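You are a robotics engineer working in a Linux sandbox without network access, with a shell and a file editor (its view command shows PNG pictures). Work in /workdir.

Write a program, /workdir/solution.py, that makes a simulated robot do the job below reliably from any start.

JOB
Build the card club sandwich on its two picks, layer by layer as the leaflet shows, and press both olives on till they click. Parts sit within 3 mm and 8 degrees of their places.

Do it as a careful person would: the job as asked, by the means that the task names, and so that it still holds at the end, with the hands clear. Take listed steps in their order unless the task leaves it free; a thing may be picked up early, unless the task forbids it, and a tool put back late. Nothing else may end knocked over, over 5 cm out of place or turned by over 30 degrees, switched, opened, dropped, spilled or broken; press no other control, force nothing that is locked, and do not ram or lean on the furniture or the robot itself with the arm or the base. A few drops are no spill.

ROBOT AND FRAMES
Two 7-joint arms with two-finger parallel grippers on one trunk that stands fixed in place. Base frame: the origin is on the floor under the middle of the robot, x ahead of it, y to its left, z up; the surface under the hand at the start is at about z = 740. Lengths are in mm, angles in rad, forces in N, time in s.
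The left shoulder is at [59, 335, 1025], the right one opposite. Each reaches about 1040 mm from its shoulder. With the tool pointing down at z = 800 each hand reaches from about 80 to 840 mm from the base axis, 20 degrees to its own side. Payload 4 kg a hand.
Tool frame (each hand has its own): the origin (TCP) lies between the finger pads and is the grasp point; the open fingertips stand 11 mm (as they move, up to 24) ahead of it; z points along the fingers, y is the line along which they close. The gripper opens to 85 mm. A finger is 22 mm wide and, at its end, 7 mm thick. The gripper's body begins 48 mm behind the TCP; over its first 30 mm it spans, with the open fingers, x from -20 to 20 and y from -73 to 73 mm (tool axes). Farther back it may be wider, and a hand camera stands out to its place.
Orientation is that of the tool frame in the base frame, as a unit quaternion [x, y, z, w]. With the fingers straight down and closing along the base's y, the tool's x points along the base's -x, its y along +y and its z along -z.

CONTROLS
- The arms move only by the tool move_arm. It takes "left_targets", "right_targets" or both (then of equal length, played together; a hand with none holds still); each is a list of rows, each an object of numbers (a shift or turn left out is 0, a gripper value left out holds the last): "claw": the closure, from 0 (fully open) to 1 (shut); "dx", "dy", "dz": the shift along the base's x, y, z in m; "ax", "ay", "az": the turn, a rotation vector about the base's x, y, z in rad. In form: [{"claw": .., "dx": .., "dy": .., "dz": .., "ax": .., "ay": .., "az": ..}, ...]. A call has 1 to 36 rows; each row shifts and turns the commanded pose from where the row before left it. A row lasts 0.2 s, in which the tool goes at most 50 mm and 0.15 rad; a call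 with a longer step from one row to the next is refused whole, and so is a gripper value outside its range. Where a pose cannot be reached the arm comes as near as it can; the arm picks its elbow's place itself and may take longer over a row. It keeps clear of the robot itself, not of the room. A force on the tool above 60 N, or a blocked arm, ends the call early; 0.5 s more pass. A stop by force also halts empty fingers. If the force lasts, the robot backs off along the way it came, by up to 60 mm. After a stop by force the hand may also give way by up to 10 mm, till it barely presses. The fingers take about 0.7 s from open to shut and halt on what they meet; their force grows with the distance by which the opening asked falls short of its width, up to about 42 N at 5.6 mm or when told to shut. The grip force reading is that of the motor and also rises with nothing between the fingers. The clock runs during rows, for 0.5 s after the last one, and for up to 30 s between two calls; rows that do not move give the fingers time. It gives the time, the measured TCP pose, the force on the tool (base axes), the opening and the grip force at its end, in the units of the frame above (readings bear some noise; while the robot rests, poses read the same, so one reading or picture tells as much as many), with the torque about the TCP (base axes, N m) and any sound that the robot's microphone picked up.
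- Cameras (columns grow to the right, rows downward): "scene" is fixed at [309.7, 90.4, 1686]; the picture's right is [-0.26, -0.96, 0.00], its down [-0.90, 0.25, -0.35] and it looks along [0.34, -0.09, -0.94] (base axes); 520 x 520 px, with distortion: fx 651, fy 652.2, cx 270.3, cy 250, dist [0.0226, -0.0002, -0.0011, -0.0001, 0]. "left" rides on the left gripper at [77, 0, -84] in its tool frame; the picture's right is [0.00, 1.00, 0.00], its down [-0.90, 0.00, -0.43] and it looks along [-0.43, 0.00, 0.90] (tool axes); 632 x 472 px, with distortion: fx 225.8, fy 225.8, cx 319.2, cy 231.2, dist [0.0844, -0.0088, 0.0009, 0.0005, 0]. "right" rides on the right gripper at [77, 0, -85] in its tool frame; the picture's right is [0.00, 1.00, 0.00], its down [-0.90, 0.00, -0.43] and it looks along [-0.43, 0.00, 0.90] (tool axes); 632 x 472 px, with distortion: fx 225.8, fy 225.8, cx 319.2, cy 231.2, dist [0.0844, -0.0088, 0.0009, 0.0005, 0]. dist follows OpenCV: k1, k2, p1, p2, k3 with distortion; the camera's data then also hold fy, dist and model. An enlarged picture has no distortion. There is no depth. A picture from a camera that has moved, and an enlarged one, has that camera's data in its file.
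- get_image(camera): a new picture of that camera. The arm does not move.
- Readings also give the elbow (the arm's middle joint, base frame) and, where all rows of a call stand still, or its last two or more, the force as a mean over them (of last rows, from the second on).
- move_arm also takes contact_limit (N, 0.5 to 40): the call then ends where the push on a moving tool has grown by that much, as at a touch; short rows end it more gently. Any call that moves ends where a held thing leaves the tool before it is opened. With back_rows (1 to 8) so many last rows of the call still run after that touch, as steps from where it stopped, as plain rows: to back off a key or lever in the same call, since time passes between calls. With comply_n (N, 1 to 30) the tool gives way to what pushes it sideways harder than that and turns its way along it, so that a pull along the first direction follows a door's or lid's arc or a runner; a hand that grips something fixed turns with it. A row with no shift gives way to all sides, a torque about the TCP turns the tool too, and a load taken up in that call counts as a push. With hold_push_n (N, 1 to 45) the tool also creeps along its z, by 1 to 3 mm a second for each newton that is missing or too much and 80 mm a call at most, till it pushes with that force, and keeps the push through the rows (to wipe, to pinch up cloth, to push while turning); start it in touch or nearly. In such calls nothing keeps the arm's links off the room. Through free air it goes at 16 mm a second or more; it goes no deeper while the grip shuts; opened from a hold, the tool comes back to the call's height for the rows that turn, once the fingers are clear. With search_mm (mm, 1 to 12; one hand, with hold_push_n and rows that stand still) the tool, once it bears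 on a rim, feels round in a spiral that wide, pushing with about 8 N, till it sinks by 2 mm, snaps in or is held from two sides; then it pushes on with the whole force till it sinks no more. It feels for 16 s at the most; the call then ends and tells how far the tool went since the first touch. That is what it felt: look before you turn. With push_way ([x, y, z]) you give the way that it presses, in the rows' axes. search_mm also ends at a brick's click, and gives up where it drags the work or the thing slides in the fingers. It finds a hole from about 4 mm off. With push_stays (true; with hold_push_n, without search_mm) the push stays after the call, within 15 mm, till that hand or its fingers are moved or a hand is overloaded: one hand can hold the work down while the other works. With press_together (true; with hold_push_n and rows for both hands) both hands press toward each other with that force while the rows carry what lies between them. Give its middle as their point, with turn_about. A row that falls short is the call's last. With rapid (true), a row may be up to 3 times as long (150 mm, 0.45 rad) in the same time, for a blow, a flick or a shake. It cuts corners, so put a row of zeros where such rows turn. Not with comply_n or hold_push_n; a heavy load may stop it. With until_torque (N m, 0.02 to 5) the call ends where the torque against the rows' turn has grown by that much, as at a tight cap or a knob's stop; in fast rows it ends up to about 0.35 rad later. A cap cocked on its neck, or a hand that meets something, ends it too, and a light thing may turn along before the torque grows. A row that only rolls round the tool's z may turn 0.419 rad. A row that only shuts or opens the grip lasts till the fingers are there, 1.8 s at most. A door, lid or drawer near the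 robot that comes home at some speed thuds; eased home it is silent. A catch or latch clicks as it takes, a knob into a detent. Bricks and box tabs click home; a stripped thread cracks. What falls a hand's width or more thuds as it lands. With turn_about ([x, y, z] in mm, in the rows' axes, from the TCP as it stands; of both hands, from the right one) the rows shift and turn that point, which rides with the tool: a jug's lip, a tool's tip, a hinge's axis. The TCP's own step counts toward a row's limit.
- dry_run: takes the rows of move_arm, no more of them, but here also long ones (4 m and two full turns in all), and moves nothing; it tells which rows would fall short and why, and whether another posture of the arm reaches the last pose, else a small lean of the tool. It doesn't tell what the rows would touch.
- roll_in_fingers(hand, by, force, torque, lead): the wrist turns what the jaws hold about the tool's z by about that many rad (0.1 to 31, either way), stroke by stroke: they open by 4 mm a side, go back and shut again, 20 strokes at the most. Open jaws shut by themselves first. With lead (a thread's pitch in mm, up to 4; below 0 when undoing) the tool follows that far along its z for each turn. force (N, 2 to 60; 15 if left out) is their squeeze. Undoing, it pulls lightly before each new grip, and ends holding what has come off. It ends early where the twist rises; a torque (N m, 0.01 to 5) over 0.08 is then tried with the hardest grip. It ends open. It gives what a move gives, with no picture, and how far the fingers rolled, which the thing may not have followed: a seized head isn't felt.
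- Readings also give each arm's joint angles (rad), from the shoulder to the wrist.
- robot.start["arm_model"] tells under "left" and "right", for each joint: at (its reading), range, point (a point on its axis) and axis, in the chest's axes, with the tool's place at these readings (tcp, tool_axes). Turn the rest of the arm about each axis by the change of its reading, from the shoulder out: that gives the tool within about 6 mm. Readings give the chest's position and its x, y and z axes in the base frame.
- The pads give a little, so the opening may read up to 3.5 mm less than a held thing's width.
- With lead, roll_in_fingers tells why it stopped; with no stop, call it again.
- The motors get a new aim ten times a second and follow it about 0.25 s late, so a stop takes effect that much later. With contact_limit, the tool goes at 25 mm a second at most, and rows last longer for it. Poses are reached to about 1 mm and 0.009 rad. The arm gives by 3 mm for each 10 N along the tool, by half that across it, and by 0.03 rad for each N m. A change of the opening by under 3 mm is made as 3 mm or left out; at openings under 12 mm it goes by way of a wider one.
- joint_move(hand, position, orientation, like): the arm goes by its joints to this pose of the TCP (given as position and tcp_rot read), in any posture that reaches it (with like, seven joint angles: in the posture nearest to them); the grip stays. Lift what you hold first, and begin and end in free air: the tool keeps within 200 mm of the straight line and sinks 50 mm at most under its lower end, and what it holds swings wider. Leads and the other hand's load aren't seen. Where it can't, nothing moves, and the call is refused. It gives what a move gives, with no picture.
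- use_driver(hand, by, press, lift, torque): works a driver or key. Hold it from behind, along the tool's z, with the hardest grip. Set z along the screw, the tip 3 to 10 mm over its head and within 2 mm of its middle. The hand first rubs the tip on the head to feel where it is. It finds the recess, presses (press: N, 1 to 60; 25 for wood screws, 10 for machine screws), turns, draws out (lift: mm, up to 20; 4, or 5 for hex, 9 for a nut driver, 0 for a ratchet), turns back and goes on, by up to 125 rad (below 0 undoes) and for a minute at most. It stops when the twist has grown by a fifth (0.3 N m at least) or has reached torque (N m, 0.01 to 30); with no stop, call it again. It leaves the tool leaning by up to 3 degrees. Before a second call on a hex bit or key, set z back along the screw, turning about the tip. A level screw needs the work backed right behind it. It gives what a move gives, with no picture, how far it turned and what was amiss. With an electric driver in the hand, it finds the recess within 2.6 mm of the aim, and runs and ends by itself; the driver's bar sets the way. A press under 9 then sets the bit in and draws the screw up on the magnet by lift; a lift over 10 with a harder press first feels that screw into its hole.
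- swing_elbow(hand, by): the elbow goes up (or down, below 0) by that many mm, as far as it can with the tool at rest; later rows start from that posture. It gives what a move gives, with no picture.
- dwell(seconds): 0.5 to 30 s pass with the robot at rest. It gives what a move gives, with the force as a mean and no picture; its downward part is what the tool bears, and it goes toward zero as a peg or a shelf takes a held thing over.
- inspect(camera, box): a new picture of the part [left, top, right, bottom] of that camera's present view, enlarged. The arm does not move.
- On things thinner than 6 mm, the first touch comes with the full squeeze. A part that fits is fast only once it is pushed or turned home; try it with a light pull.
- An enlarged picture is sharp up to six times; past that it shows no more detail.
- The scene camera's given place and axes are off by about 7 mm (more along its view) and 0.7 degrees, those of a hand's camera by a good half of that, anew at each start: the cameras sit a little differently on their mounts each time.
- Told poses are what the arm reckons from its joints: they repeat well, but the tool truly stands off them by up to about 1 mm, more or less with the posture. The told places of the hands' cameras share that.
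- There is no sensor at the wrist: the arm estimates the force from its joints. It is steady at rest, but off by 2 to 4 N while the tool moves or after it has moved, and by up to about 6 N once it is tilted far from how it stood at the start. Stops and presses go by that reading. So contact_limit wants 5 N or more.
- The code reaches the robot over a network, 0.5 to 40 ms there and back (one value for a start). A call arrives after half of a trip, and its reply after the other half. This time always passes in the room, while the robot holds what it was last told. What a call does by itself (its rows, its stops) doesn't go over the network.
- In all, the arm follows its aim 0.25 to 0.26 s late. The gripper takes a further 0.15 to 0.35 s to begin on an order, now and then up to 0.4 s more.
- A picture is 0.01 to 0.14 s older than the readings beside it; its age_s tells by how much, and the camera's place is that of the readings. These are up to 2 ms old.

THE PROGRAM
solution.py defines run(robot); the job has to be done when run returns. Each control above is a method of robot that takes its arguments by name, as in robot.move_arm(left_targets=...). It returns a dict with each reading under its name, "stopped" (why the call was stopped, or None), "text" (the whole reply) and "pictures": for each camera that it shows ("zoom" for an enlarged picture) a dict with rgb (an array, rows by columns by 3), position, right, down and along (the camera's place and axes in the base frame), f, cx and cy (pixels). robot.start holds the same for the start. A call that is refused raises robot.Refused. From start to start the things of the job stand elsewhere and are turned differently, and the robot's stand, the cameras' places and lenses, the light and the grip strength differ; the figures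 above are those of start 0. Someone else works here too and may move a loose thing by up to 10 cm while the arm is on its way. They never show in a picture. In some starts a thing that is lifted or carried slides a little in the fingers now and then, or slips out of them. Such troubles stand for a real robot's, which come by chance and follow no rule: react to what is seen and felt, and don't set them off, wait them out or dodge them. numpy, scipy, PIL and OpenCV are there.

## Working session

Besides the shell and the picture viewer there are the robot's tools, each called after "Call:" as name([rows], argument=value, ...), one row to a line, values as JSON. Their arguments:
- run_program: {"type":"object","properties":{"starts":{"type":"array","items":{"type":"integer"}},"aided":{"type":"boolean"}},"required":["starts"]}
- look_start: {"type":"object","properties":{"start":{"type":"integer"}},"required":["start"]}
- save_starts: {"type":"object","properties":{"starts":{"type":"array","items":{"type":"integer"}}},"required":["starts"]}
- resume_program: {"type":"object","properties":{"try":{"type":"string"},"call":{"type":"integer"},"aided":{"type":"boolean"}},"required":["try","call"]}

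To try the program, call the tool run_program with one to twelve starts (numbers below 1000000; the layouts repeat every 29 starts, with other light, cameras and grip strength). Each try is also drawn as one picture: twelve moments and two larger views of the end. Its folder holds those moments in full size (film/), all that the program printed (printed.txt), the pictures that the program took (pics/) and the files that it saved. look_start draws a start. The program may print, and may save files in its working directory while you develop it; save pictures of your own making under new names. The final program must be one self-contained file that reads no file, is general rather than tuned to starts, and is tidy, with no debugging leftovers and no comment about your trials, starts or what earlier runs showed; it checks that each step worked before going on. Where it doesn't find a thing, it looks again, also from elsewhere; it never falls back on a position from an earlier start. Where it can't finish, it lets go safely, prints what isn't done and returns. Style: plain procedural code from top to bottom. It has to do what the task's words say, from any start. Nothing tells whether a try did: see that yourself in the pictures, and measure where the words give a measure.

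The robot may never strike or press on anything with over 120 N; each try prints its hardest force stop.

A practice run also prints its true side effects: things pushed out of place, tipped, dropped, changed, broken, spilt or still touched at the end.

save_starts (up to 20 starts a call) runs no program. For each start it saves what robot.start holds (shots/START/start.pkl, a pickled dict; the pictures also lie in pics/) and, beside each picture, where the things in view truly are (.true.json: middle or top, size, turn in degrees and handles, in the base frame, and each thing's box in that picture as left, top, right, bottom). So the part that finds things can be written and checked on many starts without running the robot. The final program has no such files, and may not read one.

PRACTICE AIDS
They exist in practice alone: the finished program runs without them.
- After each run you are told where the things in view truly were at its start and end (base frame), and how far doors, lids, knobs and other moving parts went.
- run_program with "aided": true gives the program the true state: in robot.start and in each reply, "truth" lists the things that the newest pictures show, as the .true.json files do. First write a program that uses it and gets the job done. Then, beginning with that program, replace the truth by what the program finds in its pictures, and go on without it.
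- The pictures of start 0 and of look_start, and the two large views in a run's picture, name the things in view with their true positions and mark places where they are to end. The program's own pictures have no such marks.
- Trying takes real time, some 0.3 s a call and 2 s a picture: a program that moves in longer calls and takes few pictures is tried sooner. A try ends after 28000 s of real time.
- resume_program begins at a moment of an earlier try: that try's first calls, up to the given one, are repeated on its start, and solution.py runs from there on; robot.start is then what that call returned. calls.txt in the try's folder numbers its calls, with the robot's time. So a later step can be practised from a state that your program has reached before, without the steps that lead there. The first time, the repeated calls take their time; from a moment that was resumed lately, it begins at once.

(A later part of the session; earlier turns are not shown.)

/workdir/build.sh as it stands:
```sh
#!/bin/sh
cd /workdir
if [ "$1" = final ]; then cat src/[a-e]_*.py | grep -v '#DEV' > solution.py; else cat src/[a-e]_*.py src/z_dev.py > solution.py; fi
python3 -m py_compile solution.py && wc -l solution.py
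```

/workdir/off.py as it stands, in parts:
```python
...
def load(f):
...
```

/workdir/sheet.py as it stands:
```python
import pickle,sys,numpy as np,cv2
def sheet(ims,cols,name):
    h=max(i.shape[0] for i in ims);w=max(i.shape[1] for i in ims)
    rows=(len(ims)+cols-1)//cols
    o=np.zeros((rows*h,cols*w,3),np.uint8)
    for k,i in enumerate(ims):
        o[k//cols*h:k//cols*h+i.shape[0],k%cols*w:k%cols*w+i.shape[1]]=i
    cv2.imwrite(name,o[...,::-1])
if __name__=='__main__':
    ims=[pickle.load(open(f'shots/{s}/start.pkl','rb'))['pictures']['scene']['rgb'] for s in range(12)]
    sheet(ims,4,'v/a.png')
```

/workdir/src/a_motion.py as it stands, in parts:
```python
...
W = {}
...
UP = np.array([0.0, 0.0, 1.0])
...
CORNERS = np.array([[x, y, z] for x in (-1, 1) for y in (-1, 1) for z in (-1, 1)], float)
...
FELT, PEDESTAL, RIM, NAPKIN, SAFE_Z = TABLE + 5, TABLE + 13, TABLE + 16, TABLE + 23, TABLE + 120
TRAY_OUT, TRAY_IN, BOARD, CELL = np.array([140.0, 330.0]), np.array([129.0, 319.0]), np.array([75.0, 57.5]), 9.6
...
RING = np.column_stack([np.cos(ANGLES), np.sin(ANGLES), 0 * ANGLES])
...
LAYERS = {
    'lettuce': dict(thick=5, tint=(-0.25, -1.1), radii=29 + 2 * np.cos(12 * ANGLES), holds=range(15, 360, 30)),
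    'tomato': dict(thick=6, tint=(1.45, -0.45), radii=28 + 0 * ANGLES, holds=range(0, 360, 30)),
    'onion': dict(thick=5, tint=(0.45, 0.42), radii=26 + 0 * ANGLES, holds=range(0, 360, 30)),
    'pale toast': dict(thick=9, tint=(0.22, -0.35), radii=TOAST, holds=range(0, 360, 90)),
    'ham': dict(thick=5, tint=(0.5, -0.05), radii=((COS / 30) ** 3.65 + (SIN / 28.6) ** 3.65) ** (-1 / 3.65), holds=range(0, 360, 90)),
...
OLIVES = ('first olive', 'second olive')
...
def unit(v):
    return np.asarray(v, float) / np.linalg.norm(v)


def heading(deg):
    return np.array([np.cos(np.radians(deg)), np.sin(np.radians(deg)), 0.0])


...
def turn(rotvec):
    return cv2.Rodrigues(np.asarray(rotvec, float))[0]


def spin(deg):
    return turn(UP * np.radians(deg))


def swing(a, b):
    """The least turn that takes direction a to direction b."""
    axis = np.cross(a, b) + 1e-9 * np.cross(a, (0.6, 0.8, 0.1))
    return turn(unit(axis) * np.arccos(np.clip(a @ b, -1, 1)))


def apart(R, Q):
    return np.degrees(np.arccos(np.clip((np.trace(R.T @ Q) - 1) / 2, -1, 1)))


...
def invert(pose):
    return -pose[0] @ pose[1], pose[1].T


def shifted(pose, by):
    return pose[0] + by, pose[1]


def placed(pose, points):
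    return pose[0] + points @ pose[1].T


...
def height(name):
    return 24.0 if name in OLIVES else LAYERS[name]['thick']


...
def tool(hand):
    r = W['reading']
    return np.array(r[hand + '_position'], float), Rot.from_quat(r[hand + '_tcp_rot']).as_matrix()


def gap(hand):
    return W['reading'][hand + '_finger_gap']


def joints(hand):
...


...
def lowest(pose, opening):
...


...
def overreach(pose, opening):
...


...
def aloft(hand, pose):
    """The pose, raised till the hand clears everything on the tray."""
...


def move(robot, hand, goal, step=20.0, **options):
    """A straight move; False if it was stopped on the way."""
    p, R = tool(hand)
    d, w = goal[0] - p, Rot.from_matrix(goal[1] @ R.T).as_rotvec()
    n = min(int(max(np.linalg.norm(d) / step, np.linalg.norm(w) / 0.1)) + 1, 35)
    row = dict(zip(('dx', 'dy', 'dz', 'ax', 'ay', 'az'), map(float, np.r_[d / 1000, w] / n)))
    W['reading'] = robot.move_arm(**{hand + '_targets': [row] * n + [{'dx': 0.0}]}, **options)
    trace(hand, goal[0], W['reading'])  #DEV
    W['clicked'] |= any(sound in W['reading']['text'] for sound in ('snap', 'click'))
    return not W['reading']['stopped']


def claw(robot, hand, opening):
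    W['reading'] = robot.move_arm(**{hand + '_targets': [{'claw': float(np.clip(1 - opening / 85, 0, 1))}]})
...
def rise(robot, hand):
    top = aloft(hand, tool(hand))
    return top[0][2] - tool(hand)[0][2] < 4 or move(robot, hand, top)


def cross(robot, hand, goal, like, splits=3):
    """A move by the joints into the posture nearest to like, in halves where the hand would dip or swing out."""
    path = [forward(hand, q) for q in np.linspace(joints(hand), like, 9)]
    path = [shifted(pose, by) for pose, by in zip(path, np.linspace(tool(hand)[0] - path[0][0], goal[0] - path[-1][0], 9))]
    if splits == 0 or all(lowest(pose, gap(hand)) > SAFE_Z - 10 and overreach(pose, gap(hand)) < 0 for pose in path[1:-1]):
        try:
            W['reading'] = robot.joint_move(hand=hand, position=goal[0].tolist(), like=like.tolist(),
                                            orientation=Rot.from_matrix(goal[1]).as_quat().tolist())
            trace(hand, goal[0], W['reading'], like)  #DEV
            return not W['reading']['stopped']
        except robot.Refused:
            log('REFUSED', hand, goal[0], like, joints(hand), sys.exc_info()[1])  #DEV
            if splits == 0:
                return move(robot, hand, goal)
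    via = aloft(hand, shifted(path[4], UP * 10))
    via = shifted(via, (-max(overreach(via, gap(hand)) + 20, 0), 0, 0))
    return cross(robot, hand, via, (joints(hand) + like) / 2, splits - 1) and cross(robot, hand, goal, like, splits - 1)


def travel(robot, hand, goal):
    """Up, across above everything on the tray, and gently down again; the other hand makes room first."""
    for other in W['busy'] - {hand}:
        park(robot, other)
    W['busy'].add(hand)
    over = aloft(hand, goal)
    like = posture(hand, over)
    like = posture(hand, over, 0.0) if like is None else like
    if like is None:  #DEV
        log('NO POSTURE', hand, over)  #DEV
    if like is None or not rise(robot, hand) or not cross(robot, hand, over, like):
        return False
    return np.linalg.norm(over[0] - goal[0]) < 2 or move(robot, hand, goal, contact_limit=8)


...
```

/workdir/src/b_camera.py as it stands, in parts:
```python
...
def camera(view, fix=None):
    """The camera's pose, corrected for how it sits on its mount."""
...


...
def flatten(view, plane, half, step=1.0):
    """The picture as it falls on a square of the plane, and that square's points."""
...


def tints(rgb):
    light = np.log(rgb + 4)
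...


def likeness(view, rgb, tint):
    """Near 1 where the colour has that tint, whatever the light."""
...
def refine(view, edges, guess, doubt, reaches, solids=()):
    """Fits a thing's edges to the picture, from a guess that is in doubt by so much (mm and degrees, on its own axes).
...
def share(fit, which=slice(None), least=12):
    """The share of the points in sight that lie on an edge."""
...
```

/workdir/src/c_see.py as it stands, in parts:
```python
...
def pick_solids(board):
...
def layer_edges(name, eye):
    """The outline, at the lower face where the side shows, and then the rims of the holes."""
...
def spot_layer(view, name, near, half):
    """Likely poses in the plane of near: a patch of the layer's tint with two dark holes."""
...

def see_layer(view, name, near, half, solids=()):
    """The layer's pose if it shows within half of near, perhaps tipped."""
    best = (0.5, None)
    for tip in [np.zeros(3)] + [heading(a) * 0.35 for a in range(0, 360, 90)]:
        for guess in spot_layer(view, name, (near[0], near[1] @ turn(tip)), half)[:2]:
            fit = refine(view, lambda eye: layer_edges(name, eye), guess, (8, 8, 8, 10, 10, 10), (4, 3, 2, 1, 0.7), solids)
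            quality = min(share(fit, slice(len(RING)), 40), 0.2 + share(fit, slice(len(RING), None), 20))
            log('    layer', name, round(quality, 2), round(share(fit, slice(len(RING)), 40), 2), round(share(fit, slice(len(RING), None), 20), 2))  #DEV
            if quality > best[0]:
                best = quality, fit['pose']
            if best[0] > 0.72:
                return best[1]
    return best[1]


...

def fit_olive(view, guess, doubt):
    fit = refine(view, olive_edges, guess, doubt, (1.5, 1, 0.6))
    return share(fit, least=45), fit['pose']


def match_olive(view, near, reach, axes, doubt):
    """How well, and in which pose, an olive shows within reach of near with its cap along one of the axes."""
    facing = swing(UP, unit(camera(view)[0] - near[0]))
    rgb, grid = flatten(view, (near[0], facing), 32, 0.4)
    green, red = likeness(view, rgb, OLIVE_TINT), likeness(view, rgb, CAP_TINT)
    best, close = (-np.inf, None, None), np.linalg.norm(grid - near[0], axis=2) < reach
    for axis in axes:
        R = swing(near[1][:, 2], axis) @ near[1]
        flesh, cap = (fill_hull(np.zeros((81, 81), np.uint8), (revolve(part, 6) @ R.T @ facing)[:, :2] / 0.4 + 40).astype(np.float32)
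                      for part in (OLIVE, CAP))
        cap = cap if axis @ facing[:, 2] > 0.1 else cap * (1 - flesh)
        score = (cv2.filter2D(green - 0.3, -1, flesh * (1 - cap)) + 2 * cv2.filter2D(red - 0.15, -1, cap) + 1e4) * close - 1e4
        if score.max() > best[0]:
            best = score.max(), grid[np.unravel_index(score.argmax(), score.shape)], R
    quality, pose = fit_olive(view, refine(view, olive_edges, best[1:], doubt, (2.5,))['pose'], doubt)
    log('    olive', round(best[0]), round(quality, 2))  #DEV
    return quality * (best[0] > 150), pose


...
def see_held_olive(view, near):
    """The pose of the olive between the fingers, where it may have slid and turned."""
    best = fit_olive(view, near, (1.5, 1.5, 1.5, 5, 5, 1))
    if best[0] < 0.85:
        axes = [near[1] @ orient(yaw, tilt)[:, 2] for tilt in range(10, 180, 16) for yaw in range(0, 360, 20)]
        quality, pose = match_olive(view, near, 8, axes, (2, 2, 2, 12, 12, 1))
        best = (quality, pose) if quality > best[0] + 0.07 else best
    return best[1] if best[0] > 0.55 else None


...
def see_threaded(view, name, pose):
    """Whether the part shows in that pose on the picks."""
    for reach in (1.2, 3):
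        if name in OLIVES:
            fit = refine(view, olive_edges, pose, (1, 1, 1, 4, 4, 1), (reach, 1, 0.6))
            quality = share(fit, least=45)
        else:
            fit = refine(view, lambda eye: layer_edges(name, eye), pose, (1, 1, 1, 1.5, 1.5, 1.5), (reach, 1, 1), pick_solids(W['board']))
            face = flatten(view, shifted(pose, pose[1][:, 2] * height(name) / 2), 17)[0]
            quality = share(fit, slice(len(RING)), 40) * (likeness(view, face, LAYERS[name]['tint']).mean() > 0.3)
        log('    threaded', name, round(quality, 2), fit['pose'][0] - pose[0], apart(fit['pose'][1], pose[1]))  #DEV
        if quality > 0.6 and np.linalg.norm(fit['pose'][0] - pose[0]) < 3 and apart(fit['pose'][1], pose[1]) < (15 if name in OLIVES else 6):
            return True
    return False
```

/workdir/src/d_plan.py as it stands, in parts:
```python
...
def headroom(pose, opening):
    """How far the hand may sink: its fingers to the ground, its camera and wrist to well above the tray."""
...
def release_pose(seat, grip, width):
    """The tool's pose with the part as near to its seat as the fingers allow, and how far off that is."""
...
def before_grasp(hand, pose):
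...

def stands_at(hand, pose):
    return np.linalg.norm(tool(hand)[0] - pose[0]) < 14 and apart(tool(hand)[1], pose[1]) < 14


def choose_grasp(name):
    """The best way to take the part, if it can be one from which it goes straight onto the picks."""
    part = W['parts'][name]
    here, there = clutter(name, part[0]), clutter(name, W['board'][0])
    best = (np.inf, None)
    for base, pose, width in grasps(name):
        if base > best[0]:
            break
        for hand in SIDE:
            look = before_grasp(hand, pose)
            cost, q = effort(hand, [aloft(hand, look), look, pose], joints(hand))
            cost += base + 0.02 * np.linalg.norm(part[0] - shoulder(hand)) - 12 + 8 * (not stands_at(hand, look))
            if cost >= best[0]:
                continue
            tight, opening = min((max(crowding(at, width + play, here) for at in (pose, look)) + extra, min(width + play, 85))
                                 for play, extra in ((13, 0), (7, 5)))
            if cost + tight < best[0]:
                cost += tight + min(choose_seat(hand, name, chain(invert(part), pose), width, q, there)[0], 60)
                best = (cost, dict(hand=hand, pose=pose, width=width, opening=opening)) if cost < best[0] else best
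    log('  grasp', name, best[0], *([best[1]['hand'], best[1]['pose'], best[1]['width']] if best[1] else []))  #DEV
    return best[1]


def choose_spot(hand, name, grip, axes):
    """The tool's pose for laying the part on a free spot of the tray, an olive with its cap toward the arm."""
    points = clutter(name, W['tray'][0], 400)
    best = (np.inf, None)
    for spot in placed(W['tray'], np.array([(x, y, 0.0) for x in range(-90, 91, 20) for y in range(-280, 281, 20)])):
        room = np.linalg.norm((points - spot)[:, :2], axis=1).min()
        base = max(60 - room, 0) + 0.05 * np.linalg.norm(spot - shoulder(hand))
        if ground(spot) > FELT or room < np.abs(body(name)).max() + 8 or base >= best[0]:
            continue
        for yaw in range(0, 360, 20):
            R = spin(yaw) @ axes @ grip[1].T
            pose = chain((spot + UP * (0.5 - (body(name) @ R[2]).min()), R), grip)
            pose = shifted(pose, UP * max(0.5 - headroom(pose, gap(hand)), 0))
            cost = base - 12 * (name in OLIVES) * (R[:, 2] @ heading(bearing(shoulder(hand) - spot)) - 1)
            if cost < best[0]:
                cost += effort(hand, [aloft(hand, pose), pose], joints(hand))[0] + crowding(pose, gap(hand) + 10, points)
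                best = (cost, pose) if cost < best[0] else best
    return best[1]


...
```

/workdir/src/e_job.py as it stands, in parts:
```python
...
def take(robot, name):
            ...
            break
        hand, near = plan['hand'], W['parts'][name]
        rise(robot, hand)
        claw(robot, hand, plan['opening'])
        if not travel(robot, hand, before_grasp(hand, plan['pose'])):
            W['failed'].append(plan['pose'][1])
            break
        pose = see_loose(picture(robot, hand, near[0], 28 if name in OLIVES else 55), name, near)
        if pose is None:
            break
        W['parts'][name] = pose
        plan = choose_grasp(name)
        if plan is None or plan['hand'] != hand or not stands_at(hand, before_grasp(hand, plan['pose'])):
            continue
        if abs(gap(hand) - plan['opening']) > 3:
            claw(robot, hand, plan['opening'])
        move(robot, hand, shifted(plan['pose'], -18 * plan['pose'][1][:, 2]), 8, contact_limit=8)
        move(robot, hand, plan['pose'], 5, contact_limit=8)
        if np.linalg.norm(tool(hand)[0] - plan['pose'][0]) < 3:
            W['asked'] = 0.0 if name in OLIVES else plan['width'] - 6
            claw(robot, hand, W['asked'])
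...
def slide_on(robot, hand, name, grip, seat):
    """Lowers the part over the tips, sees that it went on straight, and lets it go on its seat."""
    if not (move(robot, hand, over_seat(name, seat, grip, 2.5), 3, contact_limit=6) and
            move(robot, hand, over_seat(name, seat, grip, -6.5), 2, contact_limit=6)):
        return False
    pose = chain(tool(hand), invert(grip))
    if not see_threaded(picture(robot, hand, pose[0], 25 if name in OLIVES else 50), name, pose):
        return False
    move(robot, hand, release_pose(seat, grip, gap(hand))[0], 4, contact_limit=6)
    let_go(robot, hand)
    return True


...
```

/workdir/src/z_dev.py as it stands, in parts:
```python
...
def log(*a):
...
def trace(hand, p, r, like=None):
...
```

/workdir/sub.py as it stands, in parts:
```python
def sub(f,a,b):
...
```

```bash
cd /workdir && cat rep.py tr.sh sub.py off.py; grep -h -B3 -A6 REFUSED runs/01[56]_start*/trace.txt | cut -c1-260 | head -80
```

```text
import sys,glob,re
for pat in sys.argv[1:]:
  for d in sorted(glob.glob('runs/'+pat+'*')):
    try: L=open(d+'/trace.txt').read().split('\n')
    except: continue
    print('#####',d,[l.split()[-1] for l in L if l.startswith('calibrated')])
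    v=''
    for l in L:
        if l.startswith('  view'): v=l.split()[1][:4]
        m=re.search(r'held .* change (\[.*\]) (\S+)',l)
        big=m and (max(map(abs,eval(m.group(1))))>2.5 or float(m.group(2))>6)
        if 'heard: snap' in l and 'leant' not in l: continue
        if big or l.startswith('==') and not l.endswith(' 0') or re.search('NO POST|leant|LOST|set down|REFUSED|NOT SEEN|STOP|heard',l):
            l=re.sub(r' j \[.*?\] dq','dq',l);l=re.sub(r'stopped in row (\d+) \(.*?\): ','',l)
            if 'set down' in l: l=l.split('[')[0]
            print(v,l[:210])
#!/bin/sh
# tr.sh run from to
sed -n "/view v$2/,/view v$3/p" runs/$1/trace.txt | grep -v "fit_napkin see_board" | sed -E 's/ j \[.*\] dq/ dq/; s/stopped in row.*//' | cut -c1-${4:-170}
def sub(f,a,b):
    f='/workdir/src/'+[x for x in __import__('os').listdir('/workdir/src') if x.startswith(f)][0]
    s=open(f).read(); assert s.count(a)>=1,(f,a); open(f,'w').write(s.replace(a,b))
import pickle,glob,sys,os
exec(''.join(open(f).read() for f in sorted(glob.glob('/workdir/src/*.py'))))
from sheet import sheet
def load(f):
    v=pickle.load(open(f,'rb'))
    if 'W' in v:
        W.clear();W.update(v.pop('W'));v['rgb']=cv2.imdecode(v['rgb'],1)
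    else:
        W.setdefault('fix',{})[v['hand']]=v['fix'];v['fingers']=hand_corners(v['tool'],v['gap'])[:7]
    W['echo']=True
    v['rgb']=cv2.GaussianBlur(v['rgb'].astype(np.float32),(0,0),0.9)
    return v
def show(vs,cols=3,sc=0.75):
    ims=[]
    for v in vs:
        i=cv2.resize(v.get('overlay',v['rgb']).astype(np.uint8),None,fx=sc,fy=sc,interpolation=cv2.INTER_AREA)
        cv2.putText(i,v['name'],(3,12),0,0.4,(255,255,0),1);ims.append(i)
    sheet(ims,cols,'v/a.png')
    olive 810 0.62
  held first olive [-2.6, 1.0, 18.1] yaw 56.4 z [-0.94, 0.07, -0.33] change [2.91, 1.04, 1.3] 11.65
  seat first olive 4.87 [-14.0, 0.0, 68.3] yaw -15.0 z [0.0, 0.0, 1.0]
REFUSED right [611.24, -50.77, 887.34] [0.34, 0.64, 0.0, 1.64, -0.58, 0.5, -2.25] it found no way there; nothing moved
  view v079_measure_grip
    fit match_olive see_held_olive [806.0, -197.0, 868.2] yaw -61.6 z [-0.95, -0.27, 0.12] moved [-0.46, 0.13, 0.88] hit 33 / 34
    olive 781 0.82
  held first olive [-2.1, 1.0, 17.7] yaw 54.3 z [-0.92, 0.03, -0.38] change [0.43, -0.04, -0.47] 4.02
  seat first olive 4.66 [-14.0, 0.0, 68.3] yaw -15.0 z [0.0, 0.0, 1.0]
REFUSED right [607.86, -46.2, 886.69] [0.38, 0.63, -0.0, 1.66, -0.52, 0.45, -2.32] it found no way there; nothing moved
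  view v080_measure_grip
    fit match_olive see_held_olive [806.2, -196.9, 868.5] yaw -59.1 z [-0.95, -0.27, 0.15] moved [-0.55, -0.34, 0.68] hit 34 / 34
    olive 766 0.85
  held first olive [-1.9, 1.0, 17.4] yaw 52.7 z [-0.91, 0.03, -0.41] change [0.26, 0.01, -0.27] 1.66
  seat first olive 4.58 [-14.0, 0.0, 68.3] yaw -15.0 z [0.0, 0.0, 1.0]
REFUSED right [607.47, -45.69, 886.62] [0.38, 0.63, -0.0, 1.67, -0.51, 0.44, -2.33] it found no way there; nothing moved
  view v081_measure_grip
    fit match_olive see_held_olive [806.3, -196.9, 868.7] yaw -58.0 z [-0.95, -0.27, 0.16] moved [-0.62, -0.37, 0.58] hit 34 / 34
    olive 753 0.85
  held first olive [-1.7, 1.0, 17.2] yaw 52.0 z [-0.91, 0.03, -0.42] change [0.17, 0.01, -0.2] 0.67
  seat first olive 4.56 [-14.0, 0.0, 68.3] yaw -15.0 z [0.0, 0.0, 1.0]
REFUSED right [607.55, -45.79, 886.64] [0.38, 0.63, -0.0, 1.66, -0.51, 0.44, -2.33] it found no way there; nothing moved
  view v082_measure_grip
    fit match_olive see_held_olive [806.3, -196.8, 868.9] yaw -57.5 z [-0.95, -0.27, 0.17] moved [-0.67, -0.27, 0.52] hit 34 / 34
    olive 757 0.85
  held first olive [-1.6, 0.9, 17.1] yaw 51.7 z [-0.91, 0.03, -0.42] change [0.12, -0.09, -0.14] 0.24
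  seat first olive 4.55 [-14.0, 0.0, 68.3] yaw -15.0 z [0.0, 0.0, 1.0]
REFUSED right [607.69, -45.98, 886.66] [0.38, 0.63, -0.0, 1.66, -0.51, 0.44, -2.32] it found no way there; nothing moved
  view v083_measure_grip
    fit match_olive see_held_olive [806.4, -196.8, 869.0] yaw -56.9 z [-0.95, -0.27, 0.17] moved [-0.69, -0.39, 0.42] hit 32 / 33
    olive 760 0.8
  held first olive [-1.5, 0.9, 17.0] yaw 51.3 z [-0.91, 0.03, -0.42] change [0.06, 0.02, -0.06] 0.34
  seat first olive 4.55 [-14.0, 0.0, 68.3] yaw -15.0 z [0.0, 0.0, 1.0]
REFUSED right [608.04, -46.44, 886.74] [0.38, 0.63, 0.0, 1.66, -0.52, 0.45, -2.32] it found no way there; nothing moved
  view v084_measure_grip
    fit match_olive see_held_olive [806.4, -196.8, 869.0] yaw -56.6 z [-0.95, -0.28, 0.17] moved [-0.71, -0.4, 0.39] hit 32 / 33
    olive 730 0.8
  held first olive [-1.5, 1.0, 17.0] yaw 51.1 z [-0.9, 0.04, -0.42] change [0.02, 0.02, -0.04] 0.22
  seat first olive 4.55 [-14.0, 0.0, 68.3] yaw -15.0 z [0.0, 0.0, 1.0]
REFUSED right [608.3, -46.8, 886.79] [0.37, 0.63, -0.0, 1.66, -0.53, 0.45, -2.31] it found no way there; nothing moved
  view v085_measure_grip
    fit match_olive see_held_olive [806.4, -196.8, 869.1] yaw -57.0 z [-0.95, -0.27, 0.17] moved [-0.69, -0.36, 0.46] hit 34 / 34
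    olive 722 0.85
  held first olive [-1.4, 0.9, 16.9] yaw 51.4 z [-0.91, 0.03, -0.42] change [0.07, -0.02, -0.09] 0.2
  seat first olive 4.55 [-14.0, 0.0, 68.3] yaw -15.0 z [0.0, 0.0, 1.0]
REFUSED right [608.11, -46.53, 886.75] [0.37, 0.63, -0.0, 1.66, -0.52, 0.45, -2.31] it found no way there; nothing moved
  view v086_measure_grip
    fit match_olive see_held_olive [806.4, -196.9, 869.2] yaw -57.3 z [-0.95, -0.27, 0.17] moved [-0.71, -0.48, 0.43] hit 33 / 34
    olive 747 0.82
  held first olive [-1.4, 1.0, 16.8] yaw 51.6 z [-0.91, 0.03, -0.42] change [0.02, 0.1, -0.08] 0.17
  seat first olive 4.65 [-14.0, 0.0, 68.3] yaw -15.0 z [0.0, 0.0, 1.0]
REFUSED right [608.0, -46.38, 886.72] [0.38, 0.63, 0.0, 1.66, -0.52, 0.45, -2.32] it found no way there; nothing moved
  view v087_measure_grip
    fit match_olive see_held_olive [806.5, -196.9, 869.2] yaw -57.2 z [-0.95, -0.27, 0.17] moved [-0.72, -0.39, 0.34] hit 33 / 33
    olive 743 0.82
  held first olive [-1.4, 1.0, 16.8] yaw 51.5 z [-0.91, 0.04, -0.42] change [0.0, 0.01, 0.01] 0.21
  seat first olive 4.7 [-14.0, 0.0, 68.3] yaw -15.0 z [0.0, 0.0, 1.0]
REFUSED right [608.27, -46.74, 886.78] [0.37, 0.63, -0.0, 1.66, -0.53, 0.45, -2.31] it found no way there; nothing moved
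set down first olive [671.1, -227.5, 771.5] yaw 14.0 z [0.25, 0.07, -0.96]
  t=414.4 hop r [671.1, -227.5, 886.0] err [0.1, 0.4, 0.1] F [1.5, 1.4, -0.4] gap 18.1 42.1 j [0.1, 0.7, -0.0, 1.4, -0.0, 0.8, 0.1] dq 0.02  
  t=419.1 move r [671.1, -227.5, 783.5] err [-0.5, -0.6, -0.3] F [-0.3, 1.4, 0.3] gap 18.1 42.0   
  t=420.7 move r [671.1, -227.5, 771.5] err [0.7, 0.3, 0.4] F [-1.9, 1.7, -0.5] gap 18.1 41.3   
  t=421.8 claw r [671.7, -227.2, 771.8] err [0.0, 0.0, 0.0] F [-1.9, 1.8, -0.9] gap 26.6 0.0   
  t=423.7 move r [671.7, -227.2, 885.6] err [-0.1, -0.4, 0.6] F [-0.5, 0.5, -0.1] gap 26.6 0.0   
--
  held first olive [-1.3, 0.9, 18.3] yaw -75.9 z [0.41, 0.43, 0.81] change [4.4, 0.92, -0.18] 158.56
  seat first olive inf None
set down first olive [561.7, -229.6, 770.1] yaw -118.0 z [-0.33, -0.62, -0.71]
REFUSED right [691.95, 14.35, 890.6] [0.25, 0.99, -0.14, 1.21, -0.57, 0.64, -0.49] [-0.06, 0.84, -0.61, 1.64, -1.35, -0.55, 1.42] it found no way there; nothing moved
REFUSED right [777.58, -27.79, 928.22] [0.09, 0.92, -0.37, 1.43, -0.96, 0.05, 0.47] [-0.06, 0.84, -0.61, 1.64, -1.35, -0.55, 1.42] it found no way there; nothing moved
  t=347.7 cross r [784.8, -95.5, 923.7] err [0.1, 0.3, 0.6] F [-1.8, 0.3, -0.4] gap 21.1 22.5 j [-0.0, 0.8, -0.6, 1.5, -1.5, -0.3, 1.3] dq 0.32  
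REFUSED right [777.58, -27.79, 928.22] [0.09, 0.92, -0.37, 1.43, -0.96, 0.05, 0.47] [-0.02, 0.84, -0.56, 1.51, -1.46, -0.28, 1.26] it found no way there; nothing moved
  t=349.3 move r [777.6, -27.8, 928.2] err [0.4, 0.2, 0.1] F [0.1, -0.6, -0.2] gap 21.1 22.5   
REFUSED right [691.95, 14.35, 890.6] [0.25, 0.99, -0.14, 1.21, -0.57, 0.64, -0.49] [-0.13, 0.97, -0.83, 1.4, -1.87, -0.28, 1.59] it found no way there; nothing moved
REFUSED right [786.11, 40.6, 969.51] [0.06, 0.98, -0.48, 1.31, -1.22, 0.18, 0.55] [-0.13, 0.97, -0.83, 1.4, -1.87, -0.28, 1.59] it found no way there; nothing moved
  t=351.0 move r [786.1, 40.6, 969.5] err [-0.8, -0.4, -0.8] F [1.7, -0.5, 0.7] gap 21.1 22.4   
REFUSED right [691.95, 14.35, 890.6] [0.25, 0.99, -0.14, 1.21, -0.57, 0.64, -0.49] [-0.16, 1.12, -1.09, 1.27, -2.01, -0.3, 1.69] it found no way there; nothing moved
  t=353.1 move r [691.9, 14.3, 890.6] err [0.4, -0.0, 0.4] F [1.3, 0.7, 0.3] gap 21.1 22.8   
REFUSED right [772.43, 162.96, 929.89] [0.22, 1.16, -0.43, 0.97, -1.05, 0.48, -0.32] [-0.13, 1.18, -1.19, 1.15, -2.31, -0.87, 1.75] it found no way there; nothing moved
  t=356.6 cross r [862.9, 51.4, 947.9] err [0.4, 0.2, 0.7] F [0.0, -0.2, 0.0] gap 21.1 22.9 j [0.0, 1.2, -0.9, 1.1, -1.7, -0.2, 0.8] dq 0.09  
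```

```bash
cd /workdir && cp -r src src_016 && cat > ed.py <<'EOF'
from sub import sub
# 4: motion
sub('a_', '''    """A straight move; False if it was stopped on the way."""''', '''    """A straight move; False if it was stopped or fell short."""''')
sub('a_', '''    return not W['reading']['stopped']


def claw''', '''    return not W['reading']['stopped'] and stands_at(hand, goal, 6)


def claw''')
sub('a_', '''def move(robot, hand, goal''', '''def stands_at(hand, pose, within):
    return np.linalg.norm(tool(hand)[0] - pose[0]) < within and apart(tool(hand)[1], pose[1]) < within


def move(robot, hand, goal''')
sub('d_', '''def stands_at(hand, pose):
    return np.linalg.norm(tool(hand)[0] - pose[0]) < 14 and apart(tool(hand)[1], pose[1]) < 14


''', '')
sub('d_', "stands_at(hand, look)", "stands_at(hand, look, 14)")
sub('e_', "stands_at(hand, before_grasp(hand, plan['pose']))", "stands_at(hand, before_grasp(hand, plan['pose']), 14)")
sub('a_', '''    top = aloft(hand, tool(hand))
    return top[0][2] - tool(hand)[0][2] < 4 or move(robot, hand, top)
''', '''    if lowest(tool(hand), gap(hand)) < SAFE_Z - 4:
        move(robot, hand, aloft(hand, tool(hand)))
    return lowest(tool(hand), gap(hand)) > SAFE_Z - 12


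def in_the_clear(hand, pose):
    """The pose, raised over the tray and drawn back from the leaflet."""
    pose = aloft(hand, shifted(pose, UP * 10))
    return shifted(pose, (-max(overreach(pose, gap(hand)) + 20, 0), 0, 0))
''')
old=open('src/a_motion.py').read()
a=old.index("    if splits == 0 or all(lowest"); b=old.index("def travel")
new='''    if splits and any(lowest(pose, gap(hand)) < SAFE_Z - 10 or overreach(pose, gap(hand)) > 0 for pose in path[1:-1]):
        return (cross(robot, hand, in_the_clear(hand, path[4]), (joints(hand) + like) / 2, splits - 1) and
                cross(robot, hand, goal, like, splits - 1))
    try:
        W['reading'] = robot.joint_move(hand=hand, position=goal[0].tolist(), like=like.tolist(),
                                        orientation=Rot.from_matrix(goal[1]).as_quat().tolist())
        trace(hand, goal[0], W['reading'], like)  #DEV
        return not W['reading']['stopped']
    except robot.Refused:
        log('REFUSED', hand, goal[0], like, joints(hand), sys.exc_info()[1])  #DEV
        line = np.linspace(tool(hand)[0], goal[0], 9)
        for i in (2, 4, 6):
            move(robot, hand, in_the_clear(hand, (line[i], path[i][1])))
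        return move(robot, hand, goal)


'''
open('src/a_motion.py','w').write(old[:a]+new+old[b:])
# 5: seat
sub('e_', '''    move(robot, hand, release_pose(seat, grip, gap(hand))[0], 4, contact_limit=6)
''', '''    down = release_pose(seat, grip, gap(hand))[0]
    if not move(robot, hand, down, 4, contact_limit=6) and tool(hand)[0][2] > down[0][2] + 3:
        move(robot, hand, down, 2, contact_limit=6)
''')
# 6: spot
sub('d_', '''            pose = shifted(pose, UP * max(0.5 - headroom(pose, gap(hand)), 0))
            cost = base - 12''', '''            lift = max(0.5 - headroom(pose, gap(hand)), 0)
            pose = shifted(pose, UP * lift)
            cost = base + 5 * lift - 12''')
# 2
sub('c_', "for tilt in range(10, 180, 16)", "for tilt in range(90, 180, 16)")
# 1
sub('c_', '''    best = (0.5, None)
    for tip in [np.zeros(3)] + [heading(a) * 0.35 for a in range(0, 360, 90)]:
        for guess in spot_layer(view, name, (near[0], near[1] @ turn(tip)), half)[:2]:
            fit = refine(view, lambda eye: layer_edges(name, eye), guess, (8, 8, 8, 10, 10, 10), (4, 3, 2, 1, 0.7), solids)
            quality = min(share(fit, slice(len(RING)), 40), 0.2 + share(fit, slice(len(RING), None), 20))
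''', '''    best = (0.58, None)
    for tip in [np.zeros(3)] + [heading(a) * 0.35 for a in range(0, 360, 90)]:
        tipped = near[0], near[1] @ turn(tip)
        for guess in spot_layer(view, name, tipped, half)[:2] + [tipped]:
            fit = refine(view, lambda eye: layer_edges(name, eye), guess, (8, 8, 8, 10, 10, 10), (4, 3, 2, 1, 0.7))
            quality = min(share(fit, slice(len(RING)), 40), 0.2 + share(fit, slice(len(RING), None), 20)) * has_tint(view, name, fit['pose'])
''')
sub('c_', "def see_layer(view, name, near, half, solids=()):", '''def has_tint(view, name, pose):
    face = flatten(view, shifted(pose, pose[1][:, 2] * height(name) / 2), 17)[0]
    return likeness(view, face, LAYERS[name]['tint']).mean() > 0.3


def see_layer(view, name, near, half):''')
sub('c_', '''            face = flatten(view, shifted(pose, pose[1][:, 2] * height(name) / 2), 17)[0]
            quality = share(fit, slice(len(RING)), 40) * (likeness(view, face, LAYERS[name]['tint']).mean() > 0.3)
''', '''            quality = share(fit, slice(len(RING)), 40) * has_tint(view, name, pose)
''')
# 3
sub('c_', '''def fit_olive(view, guess, doubt):
    fit = refine(view, olive_edges, guess, doubt, (1.5, 1, 0.6))
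    return share(fit, least=45), fit['pose']
''', '''def walls_before(view, point):
    """The pieces of the tray's rim that stand between the camera and the point."""
    eye, p = placed(invert(W['tray']), np.array([camera(view)[0], point]))
    walls = []
    for axis in (0, 1):
        wall = np.sign(p[axis]) * (TRAY_OUT[axis] - 3)
        if (eye[axis] - wall) * (p[axis] - wall) < 0 and abs(p[axis] - wall) < 30:
            along = np.arange(3) == axis
            walls.append(placed(W['tray'], np.where(along, wall, p * (1, 1, 0)) + CORNERS * np.where(along, 4, (35, 35, RIM - FELT))))
    return walls


def fit_olive(view, guess, doubt, reaches=(1.5, 1, 0.6)):
    fit = refine(view, olive_edges, guess, doubt, reaches, walls_before(view, guess[0]))
    return share(fit, least=45), fit['pose']
''')
sub('c_', "fit_olive(view, refine(view, olive_edges, best[1:], doubt, (2.5,))['pose'], doubt)", "fit_olive(view, fit_olive(view, best[1:], doubt, (2.5,))[1], doubt)")
sub('c_', '''            fit = refine(view, olive_edges, pose, (1, 1, 1, 4, 4, 1), (reach, 1, 0.6))
            quality = share(fit, least=45)
        else:
            fit = refine(view, lambda eye: layer_edges(name, eye), pose, (1, 1, 1, 1.5, 1.5, 1.5), (reach, 1, 1), pick_solids(W['board']))
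            quality = share(fit, slice(len(RING)), 40) * has_tint(view, name, pose)
        log('    threaded', name, round(quality, 2), fit['pose'][0] - pose[0], apart(fit['pose'][1], pose[1]))  #DEV
        if quality > 0.6 and np.linalg.norm(fit['pose'][0] - pose[0]) < 3 and apart(fit['pose'][1], pose[1]) < (15 if name in OLIVES else 6):
''', '''            quality, seen = fit_olive(view, pose, (1, 1, 1, 4, 4, 1), (reach, 1, 0.6))
        else:
            fit = refine(view, lambda eye: layer_edges(name, eye), pose, (1, 1, 1, 1.5, 1.5, 1.5), (reach, 1, 1), pick_solids(W['board']))
            quality, seen = share(fit, slice(len(RING)), 40) * has_tint(view, name, pose), fit['pose']
        log('    threaded', name, round(quality, 2), seen[0] - pose[0], apart(seen[1], pose[1]))  #DEV
        if quality > 0.6 and np.linalg.norm(seen[0] - pose[0]) < 3 and apart(seen[1], pose[1]) < (15 if name in OLIVES else 6):
''')
sub('e_', '''        if pose is None:
            break
        W['parts'][name] = pose''', '''        if pose is None:
            W['failed'].append(plan['pose'][1])
            break
        W['parts'][name] = pose''')
EOF
python3 ed.py && ./build.sh && grep -h "layer " runs/01[56]_start*/trace.txt | grep "^    layer" | awk '{print $(NF-2)}' | sort -n | uniq -c | awk '{printf "%s:%s ", $2,$1}'
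```

```text
1287 solution.py
0.08:1 0.1:3 0.11:1 0.12:2 0.14:1 0.15:2 0.17:4 0.2:1 0.22:1 0.26:1 0.27:1 0.3:1 0.33:2 0.34:1 0.35:1 0.36:1 0.37:1 0.38:1 0.41:1 0.43:2 0.44:1 0.45:2 0.47:1 0.49:2 0.51:1 0.55:1 0.56:1 0.57:1 0.62:1 0.7:1 0.73:1 0.74:5 0.75:1 0.76:4 0.77:1 0.78:1 0.79:1 0.8:2 0.81:1 0.83:2 0.84:1 0.85:3 0.88:4 0.89:3 0.9:2 0.91:6 0.92:7 0.93:16 0.94:23 0.95:14 0.96:10 0.97:44 0.98:41 0.99:43 1.0:170 
```

```bash
cd /workdir && cat > t7.py <<'EOF'
exec(open('off.py').read())
import re,collections
res=collections.defaultdict(list)
for d in sorted(glob.glob('runs/01[456]_start*')):
    L=open(d+'/trace.txt').read().split('\n')
    for i,l in enumerate(L):
        if l.startswith('  view'): vn=l.split()[1]
        m=re.match(r'    layer (.*) (\S+) (\S+) (\S+)$',l)
        if m and float(m.group(2))>0.7:
            mm=re.search(r'(\[.*?\]) yaw (\S+) z (\[.*?\])',L[i-1])
            pose=np.array(eval(mm.group(1))),swing(UP,unit(eval(mm.group(3))))@spin(float(mm.group(2)))
            v=load(d+'/'+vn+'.pkl'); name=m.group(1)
            face = flatten(v, shifted(pose, pose[1][:, 2] * height(name) / 2), 17)[0]
            res[name].append((round(float(likeness(v, face, LAYERS[name]['tint']).mean()),2),d[5:],vn))
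for n in res:
    r=sorted(res[n]); print(n,len(r),r[:4],r[len(r)//2][0])
EOF
python3 t7.py
```

```text
tomato 60 [(0.65, '015_start5', 'v033_measure_grip'), (0.71, '016_start9', 'v033_measure_grip'), (0.77, '015_start1', 'v016_survey'), (0.77, '015_start1', 'v036_measure_grip')] 0.81
pale toast 61 [(0.84, '016_start6', 'v050_measure_grip'), (0.86, '016_start11', 'v047_measure_grip'), (0.87, '015_start2', 'v045_measure_grip'), (0.87, '015_start2', 'v047_measure_grip')] 0.9
cheese 60 [(0.8, '015_start5', 'v061_measure_grip'), (0.8, '016_start1', 'v082_measure_grip'), (0.84, '016_start1', 'v080_measure_grip'), (0.85, '016_start6', 'v062_measure_grip')] 0.93
seeded toast 62 [(0.64, '015_start5', 'v065_measure_grip'), (0.76, '016_start11', 'v063_measure_grip'), (0.78, '015_start5', 'v067_measure_grip'), (0.79, '015_start0', 'v070_measure_grip')] 0.85
lettuce 60 [(0.83, '015_start13', 'v027_measure_grip'), (0.84, '015_start13', 'v026_take'), (0.84, '016_start10', 'v027_measure_grip'), (0.84, '016_start13', 'v026_take')] 0.87
onion 69 [(0.27, '016_start1', 'v044_measure_grip'), (0.3, '016_start1', 'v041_measure_grip'), (0.3, '016_start1', 'v060_measure_grip'), (0.3, '016_start1', 'v062_measure_grip')] 0.42
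ham 62 [(0.79, '015_start5', 'v057_survey'), (0.83, '016_start1', 'v076_measure_grip'), (0.85, '015_start13', 'v058_survey'), (0.89, '015_start1', 'v054_measure_grip')] 0.92
```

```bash
cd /workdir && cat > t7.py <<'EOF'
exec(open('off.py').read())
import re,collections
res=collections.defaultdict(list); tt=collections.defaultdict(list)
for d in sorted(glob.glob('runs/01[456]_start*')):
    L=open(d+'/trace.txt').read().split('\n')
    for i,l in enumerate(L):
        if l.startswith('  view'): vn=l.split()[1]
        m=re.match(r'    layer (.*) (\S+) (\S+) (\S+)$',l)
        if m and float(m.group(2))>0.7:
            mm=re.search(r'(\[.*?\]) yaw (\S+) z (\[.*?\])',L[i-1])
            pose=np.array(eval(mm.group(1))),swing(UP,unit(eval(mm.group(3))))@spin(float(mm.group(2)))
            v=load(d+'/'+vn+'.pkl'); name=m.group(1)
            face = flatten(v, shifted(pose, pose[1][:, 2] * height(name) / 2), 17)[0]
            res[name].append([float(likeness(v, face, LAYERS[o]['tint']).mean()) for o in LAYERS])
            if name=='onion':
                t=(tints(face)-W['felt'][v['hand']]).reshape(-1,2)
                tt[d].append(np.percentile(t,[10,50,90],axis=0).T.ravel())
for n in LAYERS:
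    r=np.array(res[n]); print('%13s'%n,np.round(r.min(0),2),np.round(r.max(0),2))
for d in tt: print(d,np.round(np.mean(tt[d],0),2))
EOF
python3 t7.py
```

```text
      lettuce [0.83 0.   0.   0.   0.   0.03 0.  ] [0.92 0.   0.   0.02 0.01 0.05 0.01]
       tomato [0.   0.65 0.   0.01 0.   0.   0.01] [0.   0.88 0.   0.02 0.01 0.01 0.03]
        onion [0.   0.01 0.27 0.02 0.08 0.   0.01] [0.   0.02 0.46 0.03 0.19 0.01 0.01]
   pale toast [0.02 0.04 0.   0.84 0.03 0.1  0.23] [0.04 0.05 0.   0.96 0.07 0.14 0.4 ]
          ham [0.   0.1  0.   0.01 0.79 0.   0.02] [0.   0.17 0.05 0.07 0.95 0.02 0.07]
       cheese [0.   0.   0.   0.   0.   0.8  0.07] [0.02 0.   0.   0.02 0.01 0.96 0.15]
 seeded toast [0.   0.01 0.   0.03 0.   0.07 0.64] [0.   0.04 0.   0.11 0.02 0.17 0.92]
runs/014_start16 [0.17 0.54 0.76 0.05 0.48 0.7 ]
runs/015_start0 [0.17 0.52 0.75 0.05 0.45 0.69]
runs/015_start1 [0.16 0.58 0.78 0.05 0.52 0.69]
runs/015_start13 [0.15 0.54 0.75 0.07 0.5  0.71]
runs/015_start2 [0.18 0.63 0.79 0.04 0.53 0.71]
runs/015_start3 [0.16 0.55 0.73 0.06 0.51 0.7 ]
runs/015_start5 [0.19 0.64 0.84 0.03 0.53 0.7 ]
runs/016_start1 [0.2  0.63 0.84 0.01 0.5  0.69]
runs/016_start10 [0.17 0.53 0.75 0.05 0.46 0.69]
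runs/016_start11 [0.18 0.62 0.78 0.04 0.53 0.7 ]
runs/016_start13 [0.15 0.54 0.74 0.07 0.51 0.71]
runs/016_start6 [0.15 0.58 0.73 0.07 0.52 0.7 ]
runs/016_start7 [0.15 0.57 0.75 0.07 0.54 0.71]
runs/016_start8 [0.16 0.54 0.76 0.05 0.46 0.69]
runs/016_start9 [0.18 0.62 0.81 0.04 0.55 0.7 ]
```

```bash
cd /workdir && python3 - <<'EOF'
from sub import sub
sub('a_', "tint=(0.45, 0.42)", "tint=(0.6, 0.52)")
EOF
python3 t7.py | head -7
```

```text
      lettuce [0.83 0.   0.   0.   0.   0.03 0.  ] [0.92 0.   0.   0.02 0.01 0.05 0.01]
       tomato [0.   0.65 0.   0.01 0.   0.   0.01] [0.   0.88 0.   0.02 0.01 0.01 0.03]
        onion [0.   0.01 0.47 0.02 0.08 0.   0.01] [0.   0.02 0.58 0.03 0.19 0.01 0.01]
   pale toast [0.02 0.04 0.   0.84 0.03 0.1  0.23] [0.04 0.05 0.   0.96 0.07 0.14 0.4 ]
          ham [0.   0.1  0.01 0.01 0.79 0.   0.02] [0.   0.17 0.06 0.07 0.95 0.02 0.07]
       cheese [0.   0.   0.   0.   0.   0.8  0.07] [0.02 0.   0.   0.02 0.01 0.96 0.15]
 seeded toast [0.   0.01 0.   0.03 0.   0.07 0.64] [0.   0.04 0.   0.11 0.02 0.17 0.92]
```

```bash
cd /workdir && ./build.sh
```

```text
1287 solution.py
```

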